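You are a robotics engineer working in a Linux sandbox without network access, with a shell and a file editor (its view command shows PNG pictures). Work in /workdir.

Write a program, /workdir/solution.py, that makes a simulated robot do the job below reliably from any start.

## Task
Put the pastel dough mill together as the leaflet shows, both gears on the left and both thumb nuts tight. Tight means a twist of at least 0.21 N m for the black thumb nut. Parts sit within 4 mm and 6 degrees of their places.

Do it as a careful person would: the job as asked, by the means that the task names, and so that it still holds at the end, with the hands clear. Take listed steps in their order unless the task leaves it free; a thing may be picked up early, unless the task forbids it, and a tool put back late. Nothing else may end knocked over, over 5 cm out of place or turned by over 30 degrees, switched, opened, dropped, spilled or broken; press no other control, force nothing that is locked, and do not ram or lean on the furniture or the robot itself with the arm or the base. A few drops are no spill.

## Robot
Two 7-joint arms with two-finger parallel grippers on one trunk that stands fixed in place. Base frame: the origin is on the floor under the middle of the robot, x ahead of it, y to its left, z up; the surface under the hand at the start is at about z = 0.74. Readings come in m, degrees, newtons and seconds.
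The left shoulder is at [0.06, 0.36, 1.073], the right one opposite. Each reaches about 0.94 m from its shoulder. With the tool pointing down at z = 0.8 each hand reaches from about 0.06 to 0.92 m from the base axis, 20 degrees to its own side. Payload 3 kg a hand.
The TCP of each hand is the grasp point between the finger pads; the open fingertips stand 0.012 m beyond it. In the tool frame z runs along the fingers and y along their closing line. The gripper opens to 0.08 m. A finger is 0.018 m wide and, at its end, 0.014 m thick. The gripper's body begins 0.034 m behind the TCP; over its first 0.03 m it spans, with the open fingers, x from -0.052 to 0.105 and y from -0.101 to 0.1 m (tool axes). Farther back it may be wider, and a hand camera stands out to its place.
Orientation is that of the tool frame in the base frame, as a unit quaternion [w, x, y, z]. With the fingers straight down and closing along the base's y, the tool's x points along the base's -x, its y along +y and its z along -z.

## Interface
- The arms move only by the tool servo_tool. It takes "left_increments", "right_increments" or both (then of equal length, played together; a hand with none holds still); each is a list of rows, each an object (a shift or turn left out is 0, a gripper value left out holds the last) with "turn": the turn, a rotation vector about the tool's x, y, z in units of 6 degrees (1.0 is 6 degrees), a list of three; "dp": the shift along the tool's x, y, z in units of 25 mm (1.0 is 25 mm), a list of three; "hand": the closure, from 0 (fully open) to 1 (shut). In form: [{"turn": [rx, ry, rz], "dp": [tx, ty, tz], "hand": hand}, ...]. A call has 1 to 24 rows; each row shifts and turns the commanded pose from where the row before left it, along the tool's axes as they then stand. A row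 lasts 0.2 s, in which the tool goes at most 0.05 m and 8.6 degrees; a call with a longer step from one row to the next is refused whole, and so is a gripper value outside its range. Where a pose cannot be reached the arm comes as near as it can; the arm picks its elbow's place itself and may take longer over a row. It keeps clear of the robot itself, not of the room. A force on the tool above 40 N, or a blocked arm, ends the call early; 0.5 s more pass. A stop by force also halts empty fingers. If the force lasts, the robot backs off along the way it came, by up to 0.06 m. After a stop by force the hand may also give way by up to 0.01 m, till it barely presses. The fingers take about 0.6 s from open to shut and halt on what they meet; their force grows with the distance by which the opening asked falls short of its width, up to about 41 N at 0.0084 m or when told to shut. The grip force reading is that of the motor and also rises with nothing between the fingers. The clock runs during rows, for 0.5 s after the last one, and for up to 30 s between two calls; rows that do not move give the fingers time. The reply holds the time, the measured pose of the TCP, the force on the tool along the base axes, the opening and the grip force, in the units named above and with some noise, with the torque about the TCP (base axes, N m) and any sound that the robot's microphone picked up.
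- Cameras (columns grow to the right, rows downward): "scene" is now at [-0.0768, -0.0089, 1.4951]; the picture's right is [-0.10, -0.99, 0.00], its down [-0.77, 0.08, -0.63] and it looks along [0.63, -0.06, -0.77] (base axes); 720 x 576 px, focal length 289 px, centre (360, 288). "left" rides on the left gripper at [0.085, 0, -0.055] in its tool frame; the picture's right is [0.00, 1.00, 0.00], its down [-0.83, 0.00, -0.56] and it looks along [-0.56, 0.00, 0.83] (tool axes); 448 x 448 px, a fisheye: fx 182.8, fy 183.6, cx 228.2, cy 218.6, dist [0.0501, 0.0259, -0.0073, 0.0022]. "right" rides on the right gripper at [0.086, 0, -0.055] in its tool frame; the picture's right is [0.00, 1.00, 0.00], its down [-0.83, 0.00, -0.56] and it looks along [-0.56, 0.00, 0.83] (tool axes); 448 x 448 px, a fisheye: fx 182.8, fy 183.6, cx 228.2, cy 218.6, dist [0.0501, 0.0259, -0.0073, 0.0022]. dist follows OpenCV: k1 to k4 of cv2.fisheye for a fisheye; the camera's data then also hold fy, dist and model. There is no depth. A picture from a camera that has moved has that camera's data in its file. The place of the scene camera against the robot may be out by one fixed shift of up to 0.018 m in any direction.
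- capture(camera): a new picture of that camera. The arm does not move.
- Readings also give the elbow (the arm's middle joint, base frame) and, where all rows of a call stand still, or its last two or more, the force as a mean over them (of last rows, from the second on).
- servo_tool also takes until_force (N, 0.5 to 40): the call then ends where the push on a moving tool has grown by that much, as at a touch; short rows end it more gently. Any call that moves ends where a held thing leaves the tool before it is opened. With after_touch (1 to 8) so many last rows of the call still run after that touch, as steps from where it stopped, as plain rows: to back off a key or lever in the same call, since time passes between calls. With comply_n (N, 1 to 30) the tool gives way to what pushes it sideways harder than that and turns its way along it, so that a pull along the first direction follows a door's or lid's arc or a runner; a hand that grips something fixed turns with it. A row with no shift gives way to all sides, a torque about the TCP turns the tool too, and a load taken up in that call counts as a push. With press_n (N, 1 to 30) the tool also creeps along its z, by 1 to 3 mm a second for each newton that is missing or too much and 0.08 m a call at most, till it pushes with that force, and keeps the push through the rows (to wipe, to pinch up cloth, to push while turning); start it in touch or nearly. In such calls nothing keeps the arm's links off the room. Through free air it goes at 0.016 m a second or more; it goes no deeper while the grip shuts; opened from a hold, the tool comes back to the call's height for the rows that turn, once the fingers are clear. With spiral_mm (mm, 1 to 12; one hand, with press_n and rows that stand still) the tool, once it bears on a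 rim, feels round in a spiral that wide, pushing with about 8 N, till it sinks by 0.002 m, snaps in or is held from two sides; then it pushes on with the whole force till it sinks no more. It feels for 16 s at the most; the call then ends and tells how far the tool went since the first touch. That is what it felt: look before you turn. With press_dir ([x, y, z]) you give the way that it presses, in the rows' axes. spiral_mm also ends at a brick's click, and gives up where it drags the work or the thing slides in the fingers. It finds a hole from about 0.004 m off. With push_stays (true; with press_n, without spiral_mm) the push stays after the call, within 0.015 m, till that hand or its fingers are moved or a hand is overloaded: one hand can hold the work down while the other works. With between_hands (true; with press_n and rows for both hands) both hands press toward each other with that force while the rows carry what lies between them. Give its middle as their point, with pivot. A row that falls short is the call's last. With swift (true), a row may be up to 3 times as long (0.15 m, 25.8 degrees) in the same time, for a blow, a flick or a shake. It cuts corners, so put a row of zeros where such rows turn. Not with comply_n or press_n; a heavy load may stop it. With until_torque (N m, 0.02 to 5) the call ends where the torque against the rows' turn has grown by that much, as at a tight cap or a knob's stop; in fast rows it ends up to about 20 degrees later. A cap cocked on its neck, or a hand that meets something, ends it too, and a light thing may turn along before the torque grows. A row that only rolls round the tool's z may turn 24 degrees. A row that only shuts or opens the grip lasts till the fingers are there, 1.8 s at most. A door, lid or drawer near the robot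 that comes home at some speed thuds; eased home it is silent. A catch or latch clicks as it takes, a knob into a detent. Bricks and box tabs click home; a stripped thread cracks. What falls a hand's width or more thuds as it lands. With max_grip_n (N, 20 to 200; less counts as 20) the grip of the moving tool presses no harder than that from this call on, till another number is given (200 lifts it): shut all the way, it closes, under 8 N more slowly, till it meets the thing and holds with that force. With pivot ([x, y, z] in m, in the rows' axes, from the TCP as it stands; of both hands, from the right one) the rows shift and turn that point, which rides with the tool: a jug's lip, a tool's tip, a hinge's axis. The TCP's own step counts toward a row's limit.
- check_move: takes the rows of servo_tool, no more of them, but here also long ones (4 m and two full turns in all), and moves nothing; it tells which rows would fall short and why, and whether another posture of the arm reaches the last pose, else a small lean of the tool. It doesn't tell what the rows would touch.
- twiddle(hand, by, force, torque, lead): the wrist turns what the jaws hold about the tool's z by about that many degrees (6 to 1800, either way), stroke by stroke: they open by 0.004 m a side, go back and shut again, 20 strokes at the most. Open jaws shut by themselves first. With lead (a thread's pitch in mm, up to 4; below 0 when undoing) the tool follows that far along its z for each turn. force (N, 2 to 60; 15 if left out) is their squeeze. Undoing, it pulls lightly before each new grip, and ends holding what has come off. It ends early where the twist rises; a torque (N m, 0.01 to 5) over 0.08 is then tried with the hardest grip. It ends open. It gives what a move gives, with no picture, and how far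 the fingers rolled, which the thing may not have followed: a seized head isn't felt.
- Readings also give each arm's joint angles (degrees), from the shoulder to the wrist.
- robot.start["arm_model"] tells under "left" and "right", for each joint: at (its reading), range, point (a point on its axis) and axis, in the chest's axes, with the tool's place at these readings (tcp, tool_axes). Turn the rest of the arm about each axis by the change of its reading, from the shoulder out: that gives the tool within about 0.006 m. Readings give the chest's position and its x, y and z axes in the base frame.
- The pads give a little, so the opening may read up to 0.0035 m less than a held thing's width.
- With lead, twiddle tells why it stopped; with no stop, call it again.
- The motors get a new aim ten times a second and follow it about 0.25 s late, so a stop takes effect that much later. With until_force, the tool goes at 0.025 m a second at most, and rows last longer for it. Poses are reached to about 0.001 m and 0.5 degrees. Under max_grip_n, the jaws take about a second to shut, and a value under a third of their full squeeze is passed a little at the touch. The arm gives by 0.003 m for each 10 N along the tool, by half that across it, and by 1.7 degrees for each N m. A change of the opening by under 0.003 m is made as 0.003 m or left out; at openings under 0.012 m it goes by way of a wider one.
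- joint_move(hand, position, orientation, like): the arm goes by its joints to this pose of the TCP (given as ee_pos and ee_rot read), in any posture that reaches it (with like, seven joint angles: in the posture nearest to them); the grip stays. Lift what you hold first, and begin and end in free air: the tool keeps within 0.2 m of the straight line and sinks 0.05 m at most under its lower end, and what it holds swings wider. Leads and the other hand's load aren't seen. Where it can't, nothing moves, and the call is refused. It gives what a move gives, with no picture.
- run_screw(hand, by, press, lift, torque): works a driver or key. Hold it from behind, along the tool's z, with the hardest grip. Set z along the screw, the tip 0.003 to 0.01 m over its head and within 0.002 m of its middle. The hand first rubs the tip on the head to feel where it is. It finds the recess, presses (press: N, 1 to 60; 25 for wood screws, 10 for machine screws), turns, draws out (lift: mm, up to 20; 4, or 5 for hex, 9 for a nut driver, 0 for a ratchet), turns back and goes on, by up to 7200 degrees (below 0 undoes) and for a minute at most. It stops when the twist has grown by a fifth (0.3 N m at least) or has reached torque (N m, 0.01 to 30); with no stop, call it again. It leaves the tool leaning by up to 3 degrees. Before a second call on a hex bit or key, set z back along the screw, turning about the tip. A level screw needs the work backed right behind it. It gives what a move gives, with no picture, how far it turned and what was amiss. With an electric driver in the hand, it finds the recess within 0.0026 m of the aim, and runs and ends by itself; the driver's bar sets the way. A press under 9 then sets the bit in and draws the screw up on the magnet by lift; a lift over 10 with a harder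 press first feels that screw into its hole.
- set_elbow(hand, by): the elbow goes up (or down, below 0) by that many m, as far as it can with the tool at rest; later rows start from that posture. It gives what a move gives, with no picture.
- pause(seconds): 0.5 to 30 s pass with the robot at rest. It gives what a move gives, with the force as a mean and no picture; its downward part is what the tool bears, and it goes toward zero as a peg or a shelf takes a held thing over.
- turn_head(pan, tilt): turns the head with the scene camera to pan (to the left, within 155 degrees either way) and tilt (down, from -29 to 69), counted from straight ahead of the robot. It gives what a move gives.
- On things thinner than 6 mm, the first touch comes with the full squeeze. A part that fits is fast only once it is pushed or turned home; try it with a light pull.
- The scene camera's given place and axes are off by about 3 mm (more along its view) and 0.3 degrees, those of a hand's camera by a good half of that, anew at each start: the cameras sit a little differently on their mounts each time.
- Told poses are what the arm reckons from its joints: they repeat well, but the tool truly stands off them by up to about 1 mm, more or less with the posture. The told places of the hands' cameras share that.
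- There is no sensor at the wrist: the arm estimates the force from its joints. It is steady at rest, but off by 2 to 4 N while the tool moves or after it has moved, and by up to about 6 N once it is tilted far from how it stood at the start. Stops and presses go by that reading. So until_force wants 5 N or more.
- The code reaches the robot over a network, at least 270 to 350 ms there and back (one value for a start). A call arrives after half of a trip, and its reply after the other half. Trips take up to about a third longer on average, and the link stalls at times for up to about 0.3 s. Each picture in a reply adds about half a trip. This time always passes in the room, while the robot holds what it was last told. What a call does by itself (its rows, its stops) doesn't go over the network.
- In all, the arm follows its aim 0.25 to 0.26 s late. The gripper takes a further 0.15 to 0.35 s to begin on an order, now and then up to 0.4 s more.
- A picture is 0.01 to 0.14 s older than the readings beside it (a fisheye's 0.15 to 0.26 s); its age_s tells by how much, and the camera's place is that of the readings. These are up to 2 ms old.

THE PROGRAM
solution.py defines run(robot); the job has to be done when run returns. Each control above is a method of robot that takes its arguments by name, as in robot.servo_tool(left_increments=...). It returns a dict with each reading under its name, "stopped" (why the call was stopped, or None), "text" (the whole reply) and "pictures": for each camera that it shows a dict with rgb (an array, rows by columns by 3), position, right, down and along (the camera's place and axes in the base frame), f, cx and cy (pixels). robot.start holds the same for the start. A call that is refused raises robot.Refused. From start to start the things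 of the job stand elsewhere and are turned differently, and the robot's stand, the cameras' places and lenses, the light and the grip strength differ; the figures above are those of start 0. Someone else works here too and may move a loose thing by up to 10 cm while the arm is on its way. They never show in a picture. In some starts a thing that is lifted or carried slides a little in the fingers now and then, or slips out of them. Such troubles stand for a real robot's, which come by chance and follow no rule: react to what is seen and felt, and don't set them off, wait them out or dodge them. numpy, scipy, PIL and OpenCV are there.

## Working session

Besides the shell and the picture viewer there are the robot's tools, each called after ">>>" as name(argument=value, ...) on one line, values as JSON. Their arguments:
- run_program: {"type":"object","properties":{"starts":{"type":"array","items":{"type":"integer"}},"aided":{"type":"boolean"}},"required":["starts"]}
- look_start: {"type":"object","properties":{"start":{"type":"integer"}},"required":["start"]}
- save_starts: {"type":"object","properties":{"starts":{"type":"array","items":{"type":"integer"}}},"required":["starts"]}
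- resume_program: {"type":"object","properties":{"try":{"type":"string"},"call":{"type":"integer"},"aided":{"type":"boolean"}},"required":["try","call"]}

Start 0 reads:
clock: 0.0
left_ee_pos: [0.5829, 0.2545, 1.0492]
left_ee_rot: [0.0, 0.0, 1.0, 0.0]
left_wrist_force: [0.0, 0.0, 0.0]
left_wrist_torque: [0.0, 0.0, 0.0]
left_width: 0.08
left_finger_force: 0.0
left_joint angles: [8.1, -1.1, 3.3, 123.2, 0.1, 57.9, 11.3]
left_elbow: [0.1351, 0.3452, 1.391]
right_ee_pos: [0.5617, -0.3372, 1.064]
right_ee_rot: [0.0, 0.0, 1.0, 0.0]
right_wrist_force: [0.0, 0.0, 0.0]
right_wrist_torque: [0.0, 0.0, 0.0]
right_width: 0.08
right_finger_force: 0.1
right_joint angles: [2.3, -7.2, 0.3, 128.0, 0.0, 59.2, 2.6]
right_elbow: [0.102, -0.3579, 1.3969]
chest position: [0.0, -0.0001, 1.073]
chest axes: [[1.0, -0.0002, 0.0], [0.0002, 1.0, 0.0], [0.0, 0.0, 1.0]]
head pan, tilt: [-5.9, 50.8]
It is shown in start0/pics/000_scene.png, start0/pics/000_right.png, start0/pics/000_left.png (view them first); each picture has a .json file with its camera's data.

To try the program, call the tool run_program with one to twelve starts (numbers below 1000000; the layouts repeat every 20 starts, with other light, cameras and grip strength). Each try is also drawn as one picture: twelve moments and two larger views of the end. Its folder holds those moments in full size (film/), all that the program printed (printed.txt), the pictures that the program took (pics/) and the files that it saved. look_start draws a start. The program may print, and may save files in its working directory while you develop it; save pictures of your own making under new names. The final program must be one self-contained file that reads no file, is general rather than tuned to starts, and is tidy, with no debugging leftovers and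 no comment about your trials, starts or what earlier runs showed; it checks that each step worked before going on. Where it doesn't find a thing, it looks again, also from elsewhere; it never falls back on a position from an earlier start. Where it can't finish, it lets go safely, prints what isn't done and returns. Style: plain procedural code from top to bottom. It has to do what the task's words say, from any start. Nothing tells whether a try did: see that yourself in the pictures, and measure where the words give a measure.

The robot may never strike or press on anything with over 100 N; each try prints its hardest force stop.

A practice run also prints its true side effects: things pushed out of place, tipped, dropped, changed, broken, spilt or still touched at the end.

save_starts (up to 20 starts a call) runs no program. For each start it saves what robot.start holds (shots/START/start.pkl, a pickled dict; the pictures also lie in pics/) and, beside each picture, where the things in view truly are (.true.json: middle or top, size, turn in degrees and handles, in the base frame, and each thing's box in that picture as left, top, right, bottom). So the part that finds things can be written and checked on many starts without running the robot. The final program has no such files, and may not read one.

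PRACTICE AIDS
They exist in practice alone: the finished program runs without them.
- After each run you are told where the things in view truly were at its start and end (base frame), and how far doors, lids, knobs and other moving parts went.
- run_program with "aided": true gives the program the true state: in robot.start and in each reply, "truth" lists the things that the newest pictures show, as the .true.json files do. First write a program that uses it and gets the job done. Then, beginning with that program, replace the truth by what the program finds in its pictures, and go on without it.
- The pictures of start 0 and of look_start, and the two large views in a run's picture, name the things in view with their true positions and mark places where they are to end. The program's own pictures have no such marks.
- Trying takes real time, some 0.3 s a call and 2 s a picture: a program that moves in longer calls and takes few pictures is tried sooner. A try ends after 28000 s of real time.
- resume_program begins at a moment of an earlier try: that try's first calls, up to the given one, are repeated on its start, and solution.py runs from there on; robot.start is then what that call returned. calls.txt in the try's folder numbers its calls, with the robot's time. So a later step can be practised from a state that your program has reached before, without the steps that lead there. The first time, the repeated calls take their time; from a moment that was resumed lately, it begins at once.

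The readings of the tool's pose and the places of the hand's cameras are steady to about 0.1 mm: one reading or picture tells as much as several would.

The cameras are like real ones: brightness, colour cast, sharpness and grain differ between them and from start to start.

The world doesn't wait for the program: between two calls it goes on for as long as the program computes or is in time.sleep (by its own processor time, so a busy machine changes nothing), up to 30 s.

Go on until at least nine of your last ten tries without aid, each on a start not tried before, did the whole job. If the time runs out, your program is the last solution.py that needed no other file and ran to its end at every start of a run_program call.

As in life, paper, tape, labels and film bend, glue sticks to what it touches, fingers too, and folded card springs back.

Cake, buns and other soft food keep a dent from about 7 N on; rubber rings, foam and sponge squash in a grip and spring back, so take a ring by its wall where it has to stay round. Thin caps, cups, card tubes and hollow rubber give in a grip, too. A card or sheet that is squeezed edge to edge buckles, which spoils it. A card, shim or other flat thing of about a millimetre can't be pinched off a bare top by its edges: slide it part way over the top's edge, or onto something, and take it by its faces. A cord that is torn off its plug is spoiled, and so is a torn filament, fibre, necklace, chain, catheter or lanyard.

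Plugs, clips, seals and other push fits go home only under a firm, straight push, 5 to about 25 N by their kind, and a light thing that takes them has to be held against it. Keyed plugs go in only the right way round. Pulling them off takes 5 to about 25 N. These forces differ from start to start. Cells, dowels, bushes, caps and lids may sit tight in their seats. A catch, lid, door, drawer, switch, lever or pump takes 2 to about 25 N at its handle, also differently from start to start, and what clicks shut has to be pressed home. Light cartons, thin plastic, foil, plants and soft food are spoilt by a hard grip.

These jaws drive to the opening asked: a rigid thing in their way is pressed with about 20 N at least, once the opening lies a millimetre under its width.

```bash
cd /workdir; ls -laR . | head -50; cat start0/pics/*.json; nproc; free -g; python3 -c "import cv2, scipy, numpy; print(cv2.__version__, scipy.__version__, numpy.__version__)"
```

```text
.:
total 16
drwxr-xr-x  4 agent agent 4096 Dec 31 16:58 .
drwxr-xr-x 22 root  root  4096 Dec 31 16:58 ..
drwxr-xr-x  2 agent agent 4096 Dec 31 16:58 pics
drwxr-xr-x  3 agent agent 4096 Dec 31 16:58 start0

./pics:
total 8
drwxr-xr-x 2 agent agent 4096 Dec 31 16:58 .
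drwxr-xr-x 4 agent agent 4096 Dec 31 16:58 ..

./start0:
total 12
drwxr-xr-x 3 agent agent 4096 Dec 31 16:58 .
drwxr-xr-x 4 agent agent 4096 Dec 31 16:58 ..
drwxr-xr-x 2 agent agent 4096 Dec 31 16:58 pics

./start0/pics:
total 1048
drwxr-xr-x 2 agent agent   4096 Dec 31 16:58 .
drwxr-xr-x 3 agent agent   4096 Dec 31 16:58 ..
-rw-r--r-- 1 agent agent    270 Jan  1  1970 000_left.json
-rw-r--r-- 1 agent agent 275636 Jan  1  1970 000_left.png
-rw-r--r-- 1 agent agent    272 Jan  1  1970 000_right.json
-rw-r--r-- 1 agent agent 233660 Jan  1  1970 000_right.png
-rw-r--r-- 1 agent agent    201 Jan  1  1970 000_scene.json
-rw-r--r-- 1 agent agent 533960 Jan  1  1970 000_scene.png
{"position": [0.4981, 0.2541, 1.1041], "right": [0.0005, 1.0, 0.0011], "down": [0.8272, -0.001, 0.5619], "along": [0.5619, 0.0006, -0.8272], "f": 182.8, "cx": 228.2, "cy": 218.6, "fy": 183.6, "dist": [0.0501, 0.0259, -0.0073, 0.0022], "model": "fisheye", "age_s": 0.186}{"position": [0.4768, -0.3384, 1.1182], "right": [0.0001, 1.0, 0.0007], "down": [0.8268, -0.0005, 0.5624], "along": [0.5624, 0.0005, -0.8268], "f": 182.8, "cx": 228.2, "cy": 218.6, "fy": 183.6, "dist": [0.0501, 0.0259, -0.0073, 0.0022], "model": "fisheye", "age_s": 0.199}{"position": [-0.0768, -0.0089, 1.4951], "right": [-0.1025, -0.9947, 0.0], "down": [-0.7708, 0.0794, -0.6321], "along": [0.6287, -0.0648, -0.7749], "f": 289.3, "cx": 360.0, "cy": 288.0, "age_s": 0.049}2
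               total        used        free      shared  buff/cache   available
Mem:               3           0           3           0           0           3
Swap:              0           0           0
4.12.0 1.16.1 2.3.5
```

View /workdir/start0/pics/000_scene.png

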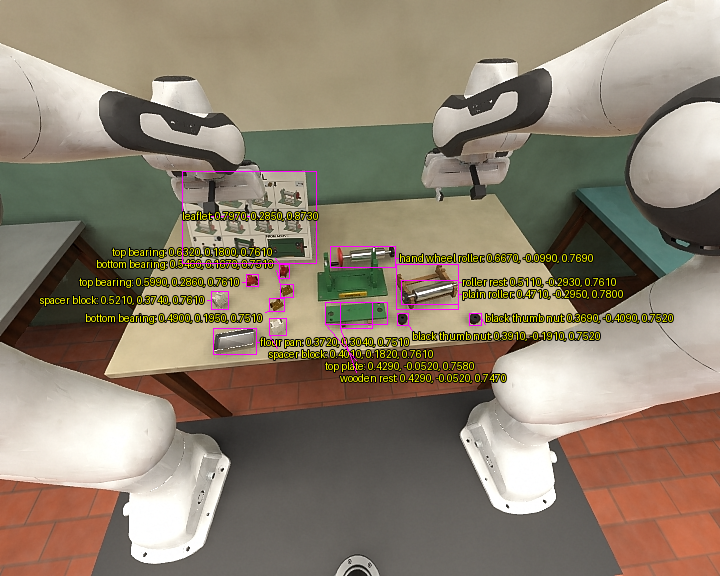

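View /workdir/start0/pics/000_right.png

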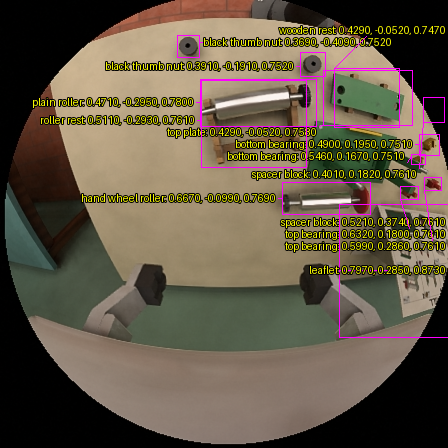

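View /workdir/start0/pics/000_left.png

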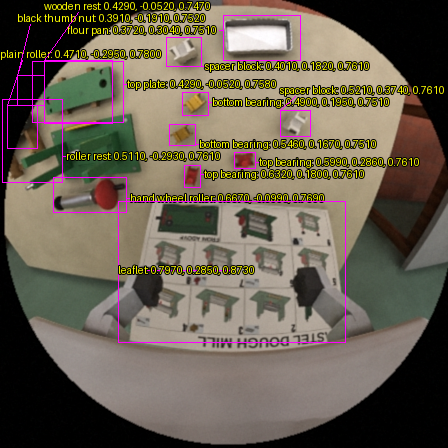

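>>> save_starts(starts=[0,1,2,3,4,5,6,7,8,9,10,11,12,13,14,15,16,17,18,19])

```text
shots/0: start.pkl, pics/000_scene.true.json, pics/000_right.true.json, pics/000_left.true.json
shots/1: start.pkl, pics/000_scene.true.json, pics/000_right.true.json, pics/000_left.true.json
shots/2: start.pkl, pics/000_scene.true.json, pics/000_right.true.json, pics/000_left.true.json
shots/3: start.pkl, pics/000_scene.true.json, pics/000_right.true.json, pics/000_left.true.json
shots/4: start.pkl, pics/000_scene.true.json, pics/000_right.true.json, pics/000_left.true.json
shots/5: start.pkl, pics/000_scene.true.json, pics/000_right.true.json, pics/000_left.true.json
shots/6: start.pkl, pics/000_scene.true.json, pics/000_right.true.json, pics/000_left.true.json
shots/7: start.pkl, pics/000_scene.true.json, pics/000_right.true.json, pics/000_left.true.json
shots/8: start.pkl, pics/000_scene.true.json, pics/000_right.true.json, pics/000_left.true.json
shots/9: start.pkl, pics/000_scene.true.json, pics/000_right.true.json, pics/000_left.true.json
shots/10: start.pkl, pics/000_scene.true.json, pics/000_right.true.json, pics/000_left.true.json
shots/11: start.pkl, pics/000_scene.true.json, pics/000_right.true.json, pics/000_left.true.json
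shots/12: start.pkl, pics/000_scene.true.json, pics/000_right.true.json, pics/000_left.true.json
shots/13: start.pkl, pics/000_scene.true.json, pics/000_right.true.json, pics/000_left.true.json
shots/14: start.pkl, pics/000_scene.true.json, pics/000_right.true.json, pics/000_left.true.json
shots/15: start.pkl, pics/000_scene.true.json, pics/000_right.true.json, pics/000_left.true.json
shots/16: start.pkl, pics/000_scene.true.json, pics/000_right.true.json, pics/000_left.true.json
shots/17: start.pkl, pics/000_scene.true.json, pics/000_right.true.json, pics/000_left.true.json
shots/18: start.pkl, pics/000_scene.true.json, pics/000_right.true.json, pics/000_left.true.json
shots/19: start.pkl, pics/000_scene.true.json, pics/000_right.true.json, pics/000_left.true.json
```

>>> look_start(start=1)

```text
clock: 0.0
left_ee_pos: [0.6034, 0.2034, 1.0724]
left_ee_rot: [0.0, 0.0, 1.0, 0.0]
left_wrist_force: [0.0, 0.0, 0.0]
left_wrist_torque: [0.0, 0.0, 0.0]
left_width: 0.0799
left_finger_force: 0.1
left_joint angles: [11.2, 3.0, 4.9, 114.6, -0.3, 62.4, 16.3]
left_elbow: [0.1561, 0.3341, 1.3841]
right_ee_pos: [0.4496, -0.2498, 1.0887]
right_ee_rot: [-0.001, 0.0, 1.0, 0.0]
right_wrist_force: [0.0, 0.0, 0.0]
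right_wrist_torque: [0.0, 0.0, 0.0]
right_width: 0.0799
right_finger_force: 0.0
right_joint angles: [9.5, -26.0, 5.7, 142.3, 2.8, 63.6, 13.5]
right_elbow: [-0.0051, -0.363, 1.3929]
chest position: [-0.0001, 0.0001, 1.073]
chest axes: [[1.0, -0.0002, 0.0], [0.0002, 1.0, 0.0], [0.0, 0.0, 1.0]]
head pan, tilt: [-0.1, 48.6]
pictures: runs/002_start1/pics/000_scene.png, runs/002_start1/pics/000_right.png, runs/002_start1/pics/000_left.png
```

```bash
cd /workdir; cat shots/0/pics/000_scene.true.json; echo; python3 -c "
import pickle
d=pickle.load(open('shots/0/start.pkl','rb'))
for k,v in d.items():
    if k=='pictures':
        for c,p in v.items():
            print(c,{kk:(vv.shape if hasattr(vv,'shape') else vv) for kk,vv in p.items()})
    else: print(k,':',v)
"
```

```text
{"time_s": 0.0, "things": [{"name": "flour pan", "centre": [0.372, 0.304, 0.751], "size": [0.11, 0.056, 0.022], "yaw": -85.0, "tilt": 0, "foot_top_z": [0.74, 0.762], "box": [213, 328, 256, 354]}, {"name": "bottom bearing", "centre": [0.49, 0.195, 0.751], "size": [0.021, 0.036, 0.022], "yaw": 35.0, "tilt": 0, "foot_top_z": [0.74, 0.762], "box": [269, 298, 284, 311]}, {"name": "bottom bearing", "centre": [0.546, 0.167, 0.751], "size": [0.021, 0.036, 0.022], "yaw": 28.0, "tilt": 0, "foot_top_z": [0.74, 0.762], "box": [280, 284, 293, 297]}, {"name": "hand wheel roller", "centre": [0.667, -0.099, 0.769], "size": [0.234, 0.069, 0.069], "yaw": 97.0, "tilt": 4, "foot_top_z": [0.725, 0.812], "box": [330, 246, 395, 267]}, {"name": "spacer block", "centre": [0.401, 0.182, 0.761], "size": [0.021, 0.036, 0.042], "yaw": -156.0, "tilt": 0, "foot_top_z": [0.74, 0.782], "box": [269, 318, 286, 335]}, {"name": "spacer block", "centre": [0.521, 0.374, 0.761], "size": [0.021, 0.036, 0.042], "yaw": -116.0, "tilt": 0, "foot_top_z":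 [0.74, 0.782], "box": [211, 291, 228, 309]}, {"name": "plain roller", "centre": [0.471, -0.295, 0.78], "size": [0.187, 0.04, 0.04], "yaw": -78.0, "tilt": 0, "foot_top_z": [0.76, 0.8], "box": [401, 280, 458, 304]}, {"name": "top bearing", "centre": [0.632, 0.18, 0.761], "size": [0.021, 0.036, 0.043], "yaw": -107.0, "tilt": 0, "foot_top_z": [0.74, 0.783], "box": [279, 264, 289, 278]}, {"name": "top bearing", "centre": [0.599, 0.286, 0.761], "size": [0.021, 0.036, 0.043], "yaw": 8.0, "tilt": 0, "foot_top_z": [0.74, 0.783], "box": [246, 274, 258, 286]}, {"name": "top plate", "centre": [0.429, -0.052, 0.758], "size": [0.184, 0.058, 0.008], "yaw": -91.0, "tilt": 0, "foot_top_z": [0.754, 0.762], "box": [325, 302, 387, 324]}, {"name": "black thumb nut", "centre": [0.391, -0.191, 0.752], "size": [0.032, 0.032, 0.025], "yaw": -162.0, "tilt": 0, "foot_top_z": [0.74, 0.765], "box": [397, 313, 408, 325]}, {"name": "black thumb nut", "centre": [0.369, -0.409, 0.752], "size": [0.032, 0.032, 0.025], "yaw": -163.0, "tilt": 0, "foot_top_z": [0.74, 0.765], "box": [469, 313, 481, 325]}, {"name": "leaflet", "centre": [0.797, 0.285, 0.873], "size": [0.42, 0.193, 0.265], "yaw": -94.0, "tilt": 0, "foot_top_z": [0.74, 1.005], "box": [182, 171, 316, 263]}, {"name": "roller rest", "centre": [0.511, -0.293, 0.761], "size": [0.162, 0.124, 0.043], "yaw": -78.0, "tilt": 0, "foot_top_z": [0.74, 0.783], "box": [396, 264, 458, 309]}, {"name": "wooden rest", "centre": [0.429, -0.052, 0.747], "size": [0.092, 0.08, 0.014], "yaw": -91.0, "tilt": 0, "foot_top_z": [0.74, 0.754], "box": [340, 302, 372, 328]}]}
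stopped : None
text : clock: 0.0
left_ee_pos: [0.5829, 0.2545, 1.0492]
left_ee_rot: [0.0, 0.0, 1.0, 0.0]
left_wrist_force: [0.0, 0.0, 0.0]
left_wrist_torque: [0.0, 0.0, 0.0]
left_width: 0.08
left_finger_force: 0.0
left_joint angles: [8.1, -1.1, 3.3, 123.2, 0.1, 57.9, 11.3]
left_elbow: [0.1351, 0.3452, 1.391]
right_ee_pos: [0.5617, -0.3372, 1.064]
right_ee_rot: [0.0, 0.0, 1.0, 0.0]
right_wrist_force: [0.0, 0.0, 0.0]
right_wrist_torque: [0.0, 0.0, 0.0]
right_width: 0.08
right_finger_force: 0.1
right_joint angles: [2.3, -7.2, 0.3, 128.0, 0.0, 59.2, 2.6]
right_elbow: [0.102, -0.3579, 1.3969]
chest position: [0.0, -0.0001, 1.073]
chest axes: [[1.0, -0.0002, 0.0], [0.0002, 1.0, 0.0], [0.0, 0.0, 1.0]]
head pan, tilt: [-5.9, 50.8]
clock : 0.0
left_ee_pos : [0.5829, 0.2545, 1.0492]
left_ee_rot : [0.0, 0.0, 1.0, 0.0]
left_wrist_force : [0.0, 0.0, 0.0]
left_wrist_torque : [0.0, 0.0, 0.0]
left_width : 0.08
left_finger_force : 0.0
left_joint angles : [8.1, -1.1, 3.3, 123.2, 0.1, 57.9, 11.3]
left_elbow : [0.1351, 0.3452, 1.391]
right_ee_pos : [0.5617, -0.3372, 1.064]
right_ee_rot : [0.0, 0.0, 1.0, 0.0]
right_wrist_force : [0.0, 0.0, 0.0]
right_wrist_torque : [0.0, 0.0, 0.0]
right_width : 0.08
right_finger_force : 0.1
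right_joint angles : [2.3, -7.2, 0.3, 128.0, 0.0, 59.2, 2.6]
right_elbow : [0.102, -0.3579, 1.3969]
chest position : [0.0, -0.0001, 1.073]
chest axes : [[1.0, -0.0002, 0.0], [0.0002, 1.0, 0.0], [0.0, 0.0, 1.0]]
head pan, tilt : [-5.9, 50.8]
scene {'position': (3,), 'right': (3,), 'down': (3,), 'along': (3,), 'f': 289.3, 'cx': 360.0, 'cy': 288.0, 'age_s': 0.049, 'rgb': (576, 720, 3)}
right {'position': (3,), 'right': (3,), 'down': (3,), 'along': (3,), 'f': 182.8, 'cx': 228.2, 'cy': 218.6, 'fy': 183.6, 'dist': (4,), 'model': 'fisheye', 'age_s': 0.199, 'rgb': (448, 448, 3)}
left {'position': (3,), 'right': (3,), 'down': (3,), 'along': (3,), 'f': 182.8, 'cx': 228.2, 'cy': 218.6, 'fy': 183.6, 'dist': (4,), 'model': 'fisheye', 'age_s': 0.186, 'rgb': (448, 448, 3)}
arm_model : {'left': {'at': [8.07, -1.12, 3.33, 123.23, 0.07, 57.9, 11.33], 'range': [[-164.0, 164.0], [-99.0, 99.0], [-164.0, 164.0], [6.0, 174.0], [-164.0, 164.0], [-33.0, 179.0], [-209.0, 119.0]], 'point': [[0.06, 0.36, 0.0], [0.06, 0.36, 0.0], [0.0539, 0.3609, 0.3159], [0.1347, 0.3446, 0.3175], [0.4966, 0.2718, 0.1833], [0.4966, 0.2718, 0.1833], [0.5829, 0.2545, 0.0763]], 'axis': [[0.0, 0.0, -1.0], [0.1403, 0.9901, 0.0], [0.0193, -0.0027, -0.9998], [0.1975, 0.9803, 0.0011], [-0.8305, 0.1667, 0.5315], [0.1969, 0.9804, 0.0], [0.0002, -0.0001, 1.0]], 'slides': [False, False, False, False, False, False, False], 'tcp': [0.5829, 0.2545, -0.0237], 'tool_axes': [[-1.0, 0.0004, 0.0002], [0.0004, 1.0, 0.0001], [-0.0002, 0.0001, -1.0]]}, 'right': {'at': [2.28, -7.22, 0.34, 128.05, 0.04, 59.16, 2.6], 'range': [[-164.0, 164.0], [-99.0, 99.0], [-164.0, 164.0], [6.0, 174.0], [-164.0, 164.0], [-33.0, 179.0], [-209.0, 119.0]], 'point': [[0.06, -0.36, 0.0], [0.06, -0.36, 0.0], [0.0203, -0.3616, 0.3135], [0.1021, -0.3578, 0.3239],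 [0.4737, -0.3409, 0.1979], [0.4737, -0.3409, 0.1979], [0.5616, -0.337, 0.091]], 'axis': [[0.0, 0.0, 1.0], [-0.0398, 0.9992, 0.0], [-0.1256, -0.005, 0.9921], [-0.0457, 0.999, -0.0007], [0.8578, 0.0388, -0.5124], [-0.0453, 0.999, -0.0002], [0.0003, -0.0002, -1.0]], 'slides': [False, False, False, False, False, False, False], 'tcp': [0.5617, -0.337, -0.009], 'tool_axes': [[-1.0, 0.0001, -0.0003], [0.0001, 1.0, -0.0002], [0.0003, -0.0002, -1.0]]}}
```

View /workdir/runs/002_start1/pics/000_scene.png

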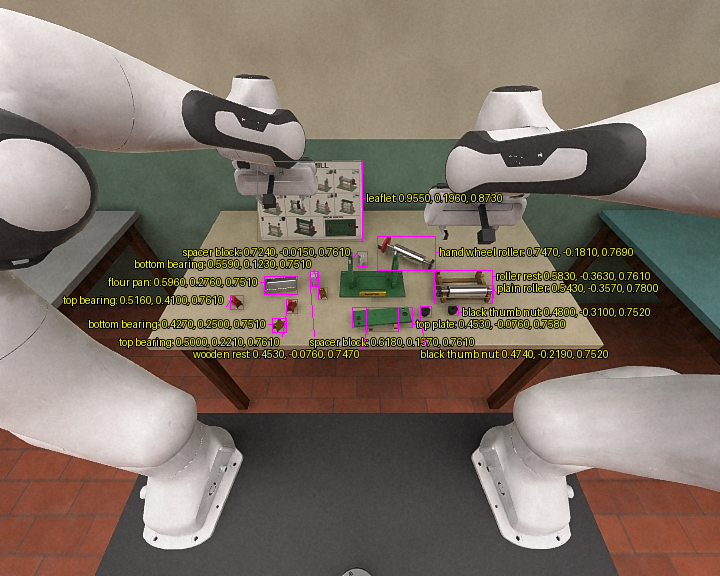

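```bash
cd /workdir; mkdir -p dev viz; cat > dev/layouts.py <<'E'
import json, pickle, numpy as np, cv2
ims=[]
for s in range(20):
    seen={}
    for c in ['scene','left','right']:
        t=json.load(open(f'shots/{s}/pics/000_{c}.true.json'))
        for th in t['things']:
            seen[(th['name'],tuple(th['centre']))]=th
    d=pickle.load(open(f'shots/{s}/start.pkl','rb'))
    print('--- start',s, d['left_ee_pos'], d['right_ee_pos'], d['chest position'], d['head pan, tilt'], d['pictures']['scene']['f'], d['pictures']['left']['f'])
    print('; '.join(f"{k[0]} {th['centre']} {th['yaw']:.0f}"+(f" t{th['tilt']}" if th['tilt'] else '') for k,th in sorted(seen.items())))
    im=d['pictures']['scene']['rgb'][130:400,100:620]
    ims.append(im)
for k in range(2):
    rows=[np.hstack(ims[k*10+i*2:k*10+i*2+2]) for i in range(5)]
    cv2.imwrite(f'viz/layouts{k}.png',np.vstack(rows)[:,:,::-1])
E
python3 dev/layouts.py
```

```text
--- start 0 [0.5829, 0.2545, 1.0492] [0.5617, -0.3372, 1.064] [0.0, -0.0001, 1.073] [-5.9, 50.8] 289.3 182.8
black thumb nut [0.369, -0.409, 0.752] -163; black thumb nut [0.391, -0.191, 0.752] -162; bottom bearing [0.49, 0.195, 0.751] 35; bottom bearing [0.546, 0.167, 0.751] 28; flour pan [0.372, 0.304, 0.751] -85; hand wheel roller [0.667, -0.099, 0.769] 97 t4; leaflet [0.797, 0.285, 0.873] -94; plain roller [0.471, -0.295, 0.78] -78; roller rest [0.511, -0.293, 0.761] -78; spacer block [0.401, 0.182, 0.761] -156; spacer block [0.521, 0.374, 0.761] -116; top bearing [0.599, 0.286, 0.761] 8; top bearing [0.632, 0.18, 0.761] -107; top plate [0.429, -0.052, 0.758] -91; wooden rest [0.429, -0.052, 0.747] -91
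--- start 1 [0.6034, 0.2034, 1.0724] [0.4496, -0.2498, 1.0887] [-0.0001, 0.0001, 1.073] [-0.1, 48.6] 280.9 182.8
black thumb nut [0.474, -0.219, 0.752] 86; black thumb nut [0.48, -0.31, 0.752] -69; bottom bearing [0.427, 0.25, 0.751] -124; bottom bearing [0.559, 0.123, 0.751] -72; flour pan [0.596, 0.276, 0.751] 98; hand wheel roller [0.747, -0.181, 0.769] 59 t4; leaflet [0.955, 0.196, 0.873] -89; plain roller [0.543, -0.357, 0.78] -89; roller rest [0.583, -0.363, 0.761] -89; spacer block [0.618, 0.157, 0.761] 93; spacer block [0.724, -0.015, 0.761] -142; top bearing [0.5, 0.221, 0.761] 77; top bearing [0.516, 0.41, 0.761] 142; top plate [0.453, -0.076, 0.758] -84; wooden rest [0.453, -0.076, 0.747] -84
--- start 2 [0.5774, 0.1579, 1.0655] [0.4733, -0.2289, 1.1378] [0.0001, 0.0001, 1.0731] [3.3, 52.5] 318.4 182.8
black thumb nut [0.307, -0.26, 0.752] 155; black thumb nut [0.395, -0.254, 0.752] 141; bottom bearing [0.379, 0.086, 0.751] -148; bottom bearing [0.516, 0.177, 0.751] 80; flour pan [0.514, 0.334, 0.751] 178; hand wheel roller [0.679, -0.29, 0.773] 173 t7; leaflet [0.83, 0.277, 0.873] -84; plain roller [0.516, -0.236, 0.78] -111; roller rest [0.551, -0.256, 0.761] -111; spacer block [0.331, 0.302, 0.761] -86; spacer block [0.611, 0.125, 0.761] 120; top bearing [0.313, 0.239, 0.761] -15; top bearing [0.501, 0.251, 0.761] 100; top plate [0.382, -0.119, 0.758] -85; wooden rest [0.382, -0.119, 0.747] -85
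--- start 3 [0.4742, 0.1966, 1.1422] [0.468, -0.214, 1.1316] [0.0, -0.0001, 1.073] [-2.0, 52.6] 303.8 182.8
black thumb nut [0.347, -0.161, 0.752] -141; black thumb nut [0.384, -0.284, 0.752] -55; bottom bearing [0.592, -0.118, 0.751] 179; bottom bearing [0.62, 0.283, 0.751] -67; flour pan [0.501, 0.368, 0.751] -82; hand wheel roller [0.609, -0.281, 0.777] 58 t1; plain roller [0.453, -0.273, 0.78] -89; roller rest [0.493, -0.279, 0.761] -89; spacer block [0.33, 0.171, 0.761] -118; spacer block [0.511, 0.202, 0.761] 177; top bearing [0.437, 0.255, 0.761] 25; top bearing [0.652, -0.06, 0.761] 80; top plate [0.377, 0.04, 0.758] -81; wooden rest [0.377, 0.04, 0.747] -81
--- start 4 [0.4671, 0.2296, 1.1128] [0.5292, -0.2864, 1.0674] [-0.0, -0.0, 1.0731] [3.0, 51.7] 269.3 182.8
black thumb nut [0.308, -0.134, 0.752] -136; black thumb nut [0.398, -0.144, 0.752] -172; bottom bearing [0.408, 0.21, 0.751] -28; bottom bearing [0.629, 0.053, 0.751] -97; flour pan [0.511, 0.312, 0.751] -130; hand wheel roller [0.677, -0.085, 0.769] 25 t4; leaflet [0.815, 0.241, 0.873] -97; plain roller [0.431, -0.277, 0.78] -88; roller rest [0.471, -0.282, 0.761] -88; spacer block [0.285, -0.051, 0.761] 20; spacer block [0.626, 0.407, 0.761] -89; top bearing [0.337, 0.281, 0.761] 119; top bearing [0.344, 0.215, 0.761] 79; top plate [0.374, 0.045, 0.758] -108; wooden rest [0.374, 0.045, 0.747] -108
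--- start 5 [0.5538, 0.2805, 1.0913] [0.6256, -0.2115, 1.0523] [0.0, -0.0, 1.0731] [-0.4, 52.3] 305.2 182.8
black thumb nut [0.291, -0.085, 0.752] 3; black thumb nut [0.31, -0.162, 0.752] -60; bottom bearing [0.399, 0.362, 0.751] 27; bottom bearing [0.526, 0.449, 0.751] 129; flour pan [0.5, 0.249, 0.751] 178; hand wheel roller [0.626, -0.039, 0.769] 41 t4; leaflet [0.824, 0.336, 0.873] -101; plain roller [0.403, -0.244, 0.78] -83; roller rest [0.444, -0.246, 0.761] -83; spacer block [0.342, 0.372, 0.761] -20; spacer block [0.367, 0.184, 0.761] -80; top bearing [0.382, 0.236, 0.761] -131; top bearing [0.64, 0.285, 0.761] 27; top plate [0.367, 0.035, 0.758] -91
--- start 6 [0.6127, 0.1881, 1.0624] [0.5654, -0.2302, 1.0555] [-0.0, 0.0, 1.0729] [3.9, 47.3] 279.5 182.8
black thumb nut [0.471, -0.299, 0.752] -115; black thumb nut [0.487, -0.193, 0.752] -178; bottom bearing [0.519, 0.27, 0.751] 133; bottom bearing [0.787, 0.058, 0.751] -36; flour pan [0.524, 0.367, 0.751] 61; hand wheel roller [0.682, -0.239, 0.78] -55; leaflet [0.91, 0.318, 0.873] -86; plain roller [0.602, -0.265, 0.78] -55; roller rest [0.639, -0.248, 0.761] -55; spacer block [0.448, 0.02, 0.761] -112; spacer block [0.605, 0.212, 0.761] 173; top bearing [0.637, 0.281, 0.761] -68; top bearing [0.649, 0.378, 0.761] -170; top plate [0.525, 0.05, 0.758] -90; wooden rest [0.525, 0.05, 0.747] -90
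--- start 7 [0.5541, 0.2116, 1.0706] [0.5251, -0.2253, 1.1064] [0.0001, 0.0002, 1.0729] [0.3, 50.6] 340.8 182.8
black thumb nut [0.432, -0.211, 0.752] -148; black thumb nut [0.47, -0.094, 0.752] 169; bottom bearing [0.511, 0.265, 0.751] -175; bottom bearing [0.557, 0.214, 0.751] 99; flour pan [0.574, 0.37, 0.751] 100; hand wheel roller [0.646, -0.269, 0.78] -106; leaflet [0.809, 0.326, 0.873] -90; plain roller [0.576, -0.225, 0.78] -106; roller rest [0.613, -0.242, 0.761] -106; spacer block [0.485, 0.367, 0.761] 150; spacer block [0.626, 0.211, 0.761] -103; top bearing [0.365, 0.237, 0.761] 103; top bearing [0.422, 0.219, 0.761] -140; top plate [0.424, 0.086, 0.758] -85; wooden rest [0.424, 0.086, 0.747] -85
--- start 8 [0.513, 0.2492, 1.1047] [0.4952, -0.1575, 1.1068] [-0.0, 0.0001, 1.073] [6.2, 49.0] 332.2 182.8
black thumb nut [0.458, -0.239, 0.752] 72; black thumb nut [0.511, -0.149, 0.752] 81; bottom bearing [0.616, 0.481, 0.751] 93; bottom bearing [0.738, -0.03, 0.751] 34; flour pan [0.736, 0.403, 0.751] -37; hand wheel roller [0.712, -0.195, 0.78] -83; plain roller [0.629, -0.182, 0.78] -83; roller rest [0.67, -0.184, 0.761] -83; spacer block [0.411, 0.235, 0.761] 51; spacer block [0.59, 0.225, 0.761] -147; top bearing [0.427, 0.334, 0.761] -80; top bearing [0.66, 0.228, 0.761] -53; top plate [0.439, 0.024, 0.758] -80; wooden rest [0.439, 0.024, 0.747] -80
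--- start 9 [0.6192, 0.2347, 1.0569] [0.4792, -0.2566, 1.0517] [-0.0002, 0.0, 1.0728] [2.0, 50.5] 347.2 182.8
black thumb nut [0.402, -0.17, 0.752] -12; black thumb nut [0.457, -0.161, 0.752] -79; bottom bearing [0.524, 0.321, 0.751] -104; bottom bearing [0.603, 0.264, 0.751] 80; flour pan [0.396, 0.261, 0.751] -107; hand wheel roller [0.776, -0.096, 0.769] -124 t4; leaflet [0.849, 0.285, 0.873] -83; plain roller [0.509, -0.3, 0.78] -96; roller rest [0.548, -0.31, 0.761] -96; spacer block [0.341, 0.112, 0.761] 110; spacer block [0.62, 0.153, 0.761] 93; top bearing [0.498, 0.269, 0.761] 173; top bearing [0.557, 0.46, 0.761] -102; top plate [0.424, 0.038, 0.758] -101; wooden rest [0.424, 0.038, 0.747] -101
--- start 10 [0.4062, 0.0587, 1.0759] [0.4599, -0.3216, 1.1313] [0.0, 0.0, 1.0731] [0.1, 53.6] 327.3 182.8
black thumb nut [0.266, -0.261, 0.752] -26; black thumb nut [0.364, -0.438, 0.752] 84; bottom bearing [0.28, 0.181, 0.751] -126; bottom bearing [0.391, 0.24, 0.751] -124; flour pan [0.5, 0.148, 0.751] 112; hand wheel roller [0.619, -0.144, 0.769] 77 t4; plain roller [0.398, -0.308, 0.78] -90; roller rest [0.438, -0.315, 0.761] -90; spacer block [0.353, 0.393, 0.761] 162; spacer block [0.598, 0.098, 0.761] -1; top bearing [0.341, 0.05, 0.761] 120; top bearing [0.387, 0.185, 0.761] -177; top plate [0.322, -0.084, 0.758] -78; wooden rest [0.322, -0.084, 0.747] -78
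--- start 11 [0.5016, 0.2449, 1.15] [0.6169, -0.2696, 1.0813] [-0.0002, 0.0, 1.073] [-4.1, 44.7] 321.0 182.8
black thumb nut [0.463, -0.23, 0.752] 90; black thumb nut [0.471, -0.381, 0.752] 27; bottom bearing [0.454, 0.088, 0.751] -116; bottom bearing [0.61, 0.184, 0.751] 80; flour pan [0.656, 0.33, 0.751] -144; hand wheel roller [0.778, -0.106, 0.769] -173 t4; plain roller [0.577, -0.29, 0.78] -97; roller rest [0.616, -0.301, 0.761] -97; spacer block [0.456, 0.276, 0.761] -81; spacer block [0.711, 0.231, 0.761] 167; top bearing [0.481, 0.354, 0.761] -59; top bearing [0.528, 0.176, 0.761] 155; top plate [0.482, -0.071, 0.758] -92; wooden rest [0.482, -0.071, 0.747] -92
--- start 12 [0.6196, 0.1189, 1.1108] [0.4649, -0.3047, 1.1453] [-0.0001, 0.0, 1.073] [1.0, 53.5] 308.3 182.8
black thumb nut [0.272, -0.323, 0.752] 102; black thumb nut [0.317, -0.236, 0.752] 13; bottom bearing [0.338, 0.105, 0.751] -53; bottom bearing [0.484, 0.141, 0.751] -35; flour pan [0.46, 0.236, 0.751] 28; hand wheel roller [0.677, -0.348, 0.769] 66 t4; leaflet [0.766, 0.14, 0.873] -86; plain roller [0.389, -0.315, 0.78] -91; roller rest [0.429, -0.322, 0.761] -91; spacer block [0.252, 0.102, 0.761] -43; spacer block [0.327, 0.245, 0.761] 24; top bearing [0.3, 0.312, 0.761] -81; top bearing [0.582, 0.122, 0.761] 91; top plate [0.287, -0.075, 0.758] -108
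--- start 13 [0.5814, 0.0997, 1.0495] [0.4612, -0.2299, 1.1296] [-0.0, 0.0, 1.0731] [-6.3, 51.1] 279.2 182.8
black thumb nut [0.369, -0.436, 0.752] -137; black thumb nut [0.39, -0.355, 0.752] -52; bottom bearing [0.363, 0.147, 0.751] 68; bottom bearing [0.686, -0.1, 0.751] 62; flour pan [0.507, 0.357, 0.751] 90; hand wheel roller [0.67, -0.267, 0.769] 75 t4; leaflet [0.801, 0.213, 0.873] -92; plain roller [0.466, -0.322, 0.78] -81; roller rest [0.507, -0.322, 0.761] -81; spacer block [0.531, 0.105, 0.761] 158; spacer block [0.557, 0.186, 0.761] 114; top bearing [0.339, 0.05, 0.761] 14; top bearing [0.643, 0.068, 0.761] 53; top plate [0.419, -0.05, 0.758] -100; wooden rest [0.419, -0.05, 0.747] -100
--- start 14 [0.5463, 0.1002, 1.1522] [0.4685, -0.3732, 1.1435] [0.0001, 0.0002, 1.0731] [-6.6, 53.4] 355.0 182.8
black thumb nut [0.266, -0.344, 0.752] -151; black thumb nut [0.296, -0.268, 0.752] -163; bottom bearing [0.391, 0.323, 0.751] -105; bottom bearing [0.404, 0.215, 0.751] -77; flour pan [0.61, -0.112, 0.751] -175; hand wheel roller [0.597, -0.298, 0.769] -106 t4; leaflet [0.712, 0.261, 0.873] -89; plain roller [0.388, -0.278, 0.78] -78; roller rest [0.429, -0.276, 0.761] -78; spacer block [0.382, 0.104, 0.761] -87; spacer block [0.485, 0.25, 0.761] 8; top bearing [0.457, 0.3, 0.761] 75; top bearing [0.563, 0.317, 0.761] 136; top plate [0.301, -0.029, 0.758] -76
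--- start 15 [0.4073, 0.0521, 1.1038] [0.5276, -0.3555, 1.0445] [-0.0, 0.0001, 1.0731] [-7.4, 50.5] 277.3 182.8
black thumb nut [0.432, -0.42, 0.752] -24; black thumb nut [0.45, -0.233, 0.752] -92; bottom bearing [0.425, 0.214, 0.751] -146; bottom bearing [0.564, 0.111, 0.751] 130; flour pan [0.559, 0.28, 0.751] 174; hand wheel roller [0.722, -0.333, 0.773] -155 t7; plain roller [0.562, -0.374, 0.78] -69; roller rest [0.602, -0.366, 0.761] -69; spacer block [0.361, 0.284, 0.761] -46; spacer block [0.673, 0.204, 0.761] -132; top bearing [0.395, 0.126, 0.761] 110; top bearing [0.463, 0.116, 0.761] -46; top plate [0.39, -0.059, 0.758] -80; wooden rest [0.39, -0.059, 0.747] -80
--- start 16 [0.5563, 0.3315, 1.1358] [0.5303, -0.1686, 1.1447] [0.0001, -0.0, 1.073] [3.9, 55.1] 321.7 182.8
black thumb nut [0.264, -0.154, 0.752] 116; black thumb nut [0.304, -0.224, 0.752] 50; bottom bearing [0.386, 0.368, 0.751] -107; bottom bearing [0.448, 0.443, 0.751] 163; flour pan [0.577, 0.296, 0.751] 121; hand wheel roller [0.561, 0.051, 0.769] 94 t19; leaflet [0.756, 0.342, 0.873] -91; plain roller [0.42, -0.243, 0.78] -91; roller rest [0.46, -0.25, 0.761] -91; spacer block [0.313, 0.28, 0.761] -45; spacer block [0.374, 0.285, 0.761] -132; top bearing [0.317, 0.23, 0.761] -75; top bearing [0.334, 0.436, 0.761] 73; top plate [0.307, 0.036, 0.758] -109
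--- start 17 [0.6412, 0.2647, 1.0795] [0.5254, -0.2225, 1.1331] [0.0001, 0.0, 1.073] [2.7, 47.2] 277.2 182.8
black thumb nut [0.456, -0.265, 0.752] -69; black thumb nut [0.456, -0.09, 0.752] -114; bottom bearing [0.426, 0.401, 0.751] -132; bottom bearing [0.609, 0.272, 0.751] 45; flour pan [0.75, 0.292, 0.751] -98; hand wheel roller [0.845, -0.111, 0.769] -44 t4; leaflet [0.929, 0.334, 0.873] -93; plain roller [0.538, -0.13, 0.78] -90; roller rest [0.578, -0.136, 0.761] -90; spacer block [0.495, 0.327, 0.761] 85; spacer block [0.6, 0.456, 0.761] -77; top bearing [0.439, 0.25, 0.761] 110; top bearing [0.56, 0.33, 0.761] -30; top plate [0.454, 0.1, 0.758] -93; wooden rest [0.454, 0.1, 0.747] -93
--- start 18 [0.4069, 0.0548, 1.1005] [0.6005, -0.307, 1.1466] [0.0, 0.0001, 1.0731] [-9.4, 53.2] 276.0 182.8
black thumb nut [0.318, -0.381, 0.752] -91; black thumb nut [0.323, -0.254, 0.752] 86; bottom bearing [0.565, 0.002, 0.751] -71; bottom bearing [0.603, -0.11, 0.751] 123; flour pan [0.582, 0.177, 0.751] -120; hand wheel roller [0.676, -0.247, 0.769] -9 t4; plain roller [0.401, -0.261, 0.78] -87; roller rest [0.441, -0.265, 0.761] -87; spacer block [0.345, 0.106, 0.761] 132; spacer block [0.474, 0.26, 0.761] 88; top bearing [0.342, 0.253, 0.761] 175; top bearing [0.409, 0.265, 0.761] -9; top plate [0.286, -0.035, 0.758] -110; wooden rest [0.286, -0.035, 0.747] -110
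--- start 19 [0.3327, 0.0462, 1.1395] [0.5964, -0.3376, 1.0745] [-0.0002, -0.0, 1.0728] [1.0, 54.5] 372.6 182.8
black thumb nut [0.255, -0.331, 0.752] 74; black thumb nut [0.32, -0.182, 0.752] 175; bottom bearing [0.296, 0.331, 0.751] 144; bottom bearing [0.527, 0.38, 0.751] -39; flour pan [0.506, 0.134, 0.751] 176; hand wheel roller [0.604, -0.269, 0.78] -113; plain roller [0.54, -0.216, 0.78] -113; roller rest [0.574, -0.237, 0.761] -113; spacer block [0.456, 0.285, 0.761] -73; spacer block [0.571, -0.063, 0.761] 72; top bearing [0.252, 0.269, 0.761] 88; top bearing [0.26, 0.155, 0.761] 18; top plate [0.306, -0.002, 0.758] -61; wooden rest [0.306, -0.002, 0.747] -61
```

View /workdir/viz/layouts0.png

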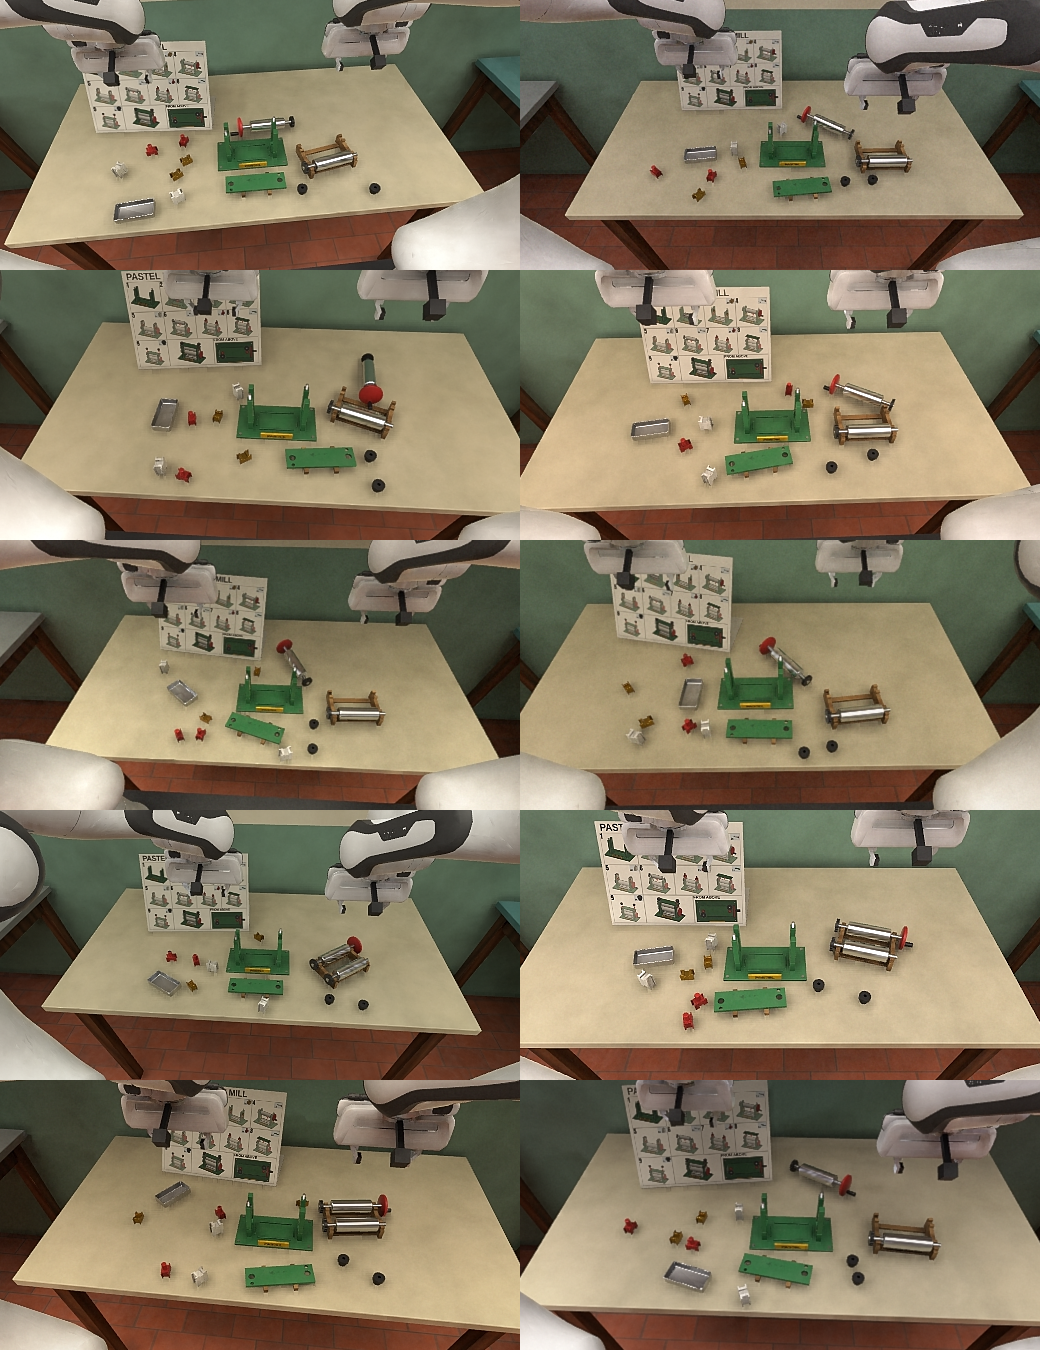

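View /workdir/viz/layouts1.png

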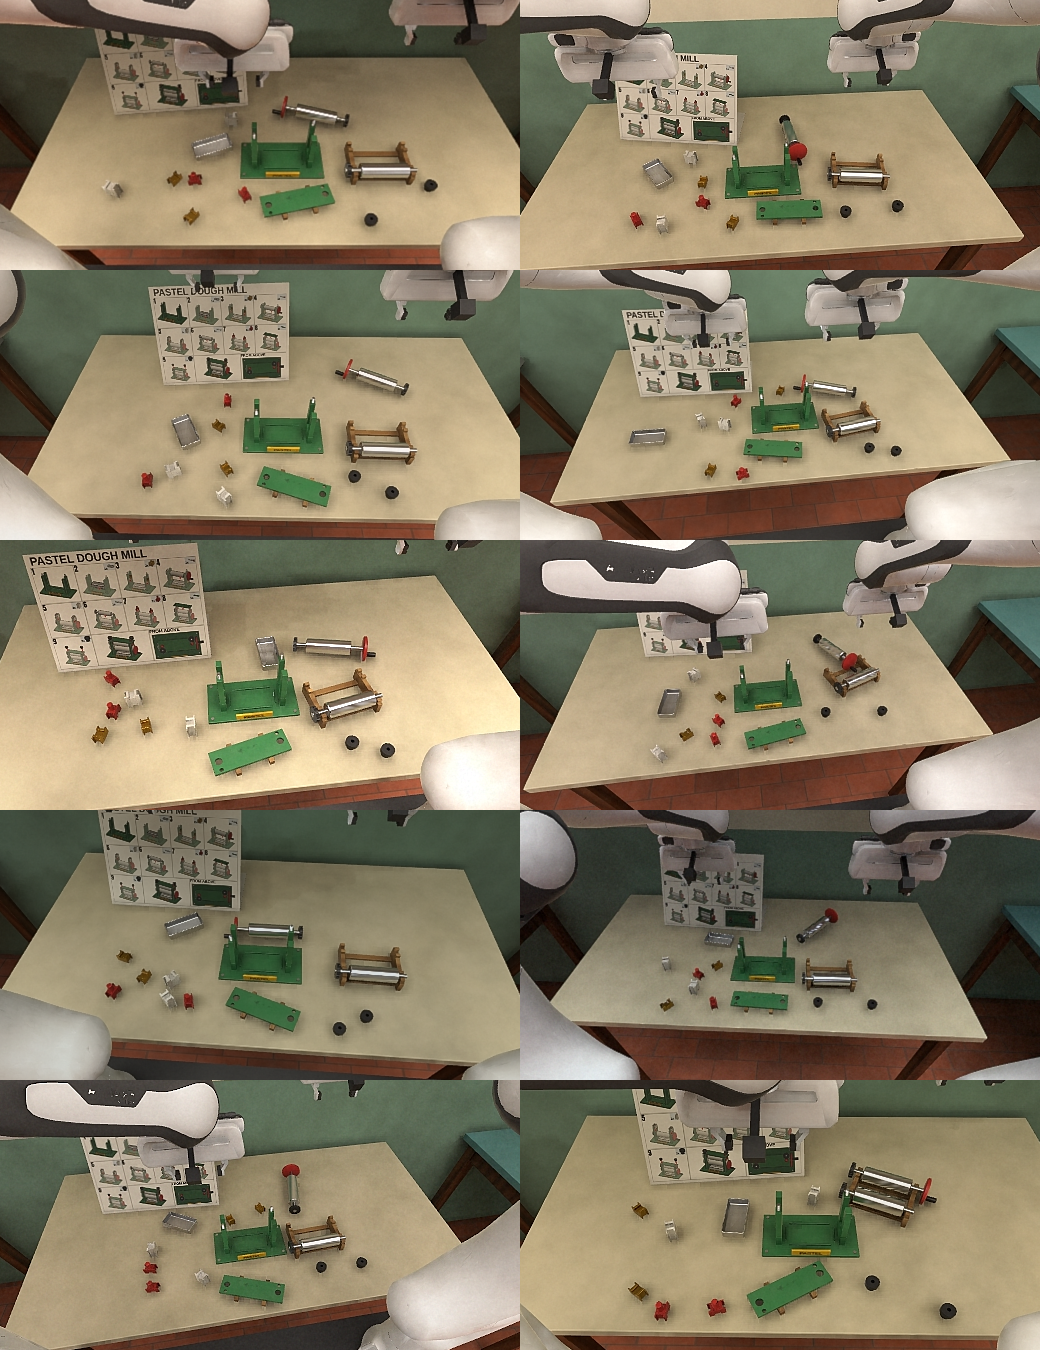

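```bash
cd /workdir; cat > dev/lib.py <<'E'
import numpy as np, cv2, time, pickle
from scipy.spatial.transform import Rotation as Rot

def quat2R(q): return Rot.from_quat([q[1],q[2],q[3],q[0]]).as_matrix()
def R2quat(R):
    q=Rot.from_matrix(R).as_quat(); return [float(q[3]),float(q[0]),float(q[1]),float(q[2])]
def Rz(d): return Rot.from_euler('z',d,degrees=True).as_matrix()
def Ry(d): return Rot.from_euler('y',d,degrees=True).as_matrix()
def Rx(d): return Rot.from_euler('x',d,degrees=True).as_matrix()
DOWN=np.diag([-1.,1,-1])
S={}
def init(robot):
    S['robot']=robot; S['r']=robot.start; S['n']=0
def pose(h):
    r=S['r']; return np.array(r[h+'_ee_pos'],float), quat2R(r[h+'_ee_rot'])
def rows_to(p0,R0,p1,R1,step=0.04,turn=8.0):
    rv=Rot.from_matrix(R0.T@R1).as_rotvec()
    n=max(1,int(np.ceil(max(np.linalg.norm(p1-p0)/step,np.degrees(np.linalg.norm(rv))/turn))))
    rows=[];R=R0.copy()
    for i in range(n):
        rows.append({'dp':[float(x) for x in R.T@(p1-p0)/n/0.025],'turn':[float(x) for x in np.degrees(rv)/n/6]})
        R=R@Rot.from_rotvec(rv/n).as_matrix()
    return rows
def servo(h,rows,**kw):
    r=S['robot'].servo_tool(**{h+'_increments':rows},**kw); S['r']=r
    if r['stopped']: print('STOP',r['stopped'])
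    return r
def move(h,p,R=None,step=0.04,**kw):
    p0,R0=pose(h)
    if R is None: R=R0
    rows=rows_to(p0,R0,np.array(p,float),R,step)
    for i in range(0,len(rows),24):
        r=servo(h,rows[i:i+24],**kw)
        if r['stopped']: break
    p1,R1=pose(h)
    print('move',h,np.round(p,4),'err',np.round((p1-p)*1000,1),np.round(np.degrees(Rot.from_matrix(R.T@R1).as_rotvec()),2),'t',r['clock'],'F',r[h+'_wrist_force'],'pics',list(r.get('pictures',{}) or {}))
    return r
CAMP=np.array([0.085,0,-0.055]); CAMR=np.array([[0,1,0],[-0.8272,0,-0.5619],[-0.5619,0,0.8272]]).T
def look_pose(cam,target,down_hint):
    z=np.array(target,float)-cam; z/=np.linalg.norm(z)
    y=np.array(down_hint,float); y-=z*(y@z); y/=np.linalg.norm(y)
    x=np.cross(y,z)
    R=np.c_[x,y,z]@CAMR.T
    R=Rot.from_matrix(R).as_matrix()
    return np.array(cam)-R@CAMP,R
def snap(h,name):
    r=S['robot'].capture(camera=h)
    pic=r['pictures'][h]
    pickle.dump({'pic':pic,'r':{k:v for k,v in r.items() if k!='pictures'}},open(name+'.pkl','wb'))
    return pic
E
cat > dev/x1.py <<'E'
def run(robot):
    init(robot)
    print([a for a in dir(robot) if not a.startswith('_')])
    t=time.time()
    p,R=look_pose(np.array([0.52,0.30,1.0]),[0.78,0.285,0.87],[0,0,1])
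    r=move('left',p,R)
    print(r['text']); print(r.keys()); print(time.time()-t)
    snap('left','leaf0')
    print(time.time()-t)
    r=robot.capture(camera='left'); print(r['text'])
    r=robot.turn_head(pan=18,tilt=36); print(r['text'], r.get('pictures',{}).keys())
E
cat dev/lib.py dev/x1.py > solution.py
```

```text
(no output)
```

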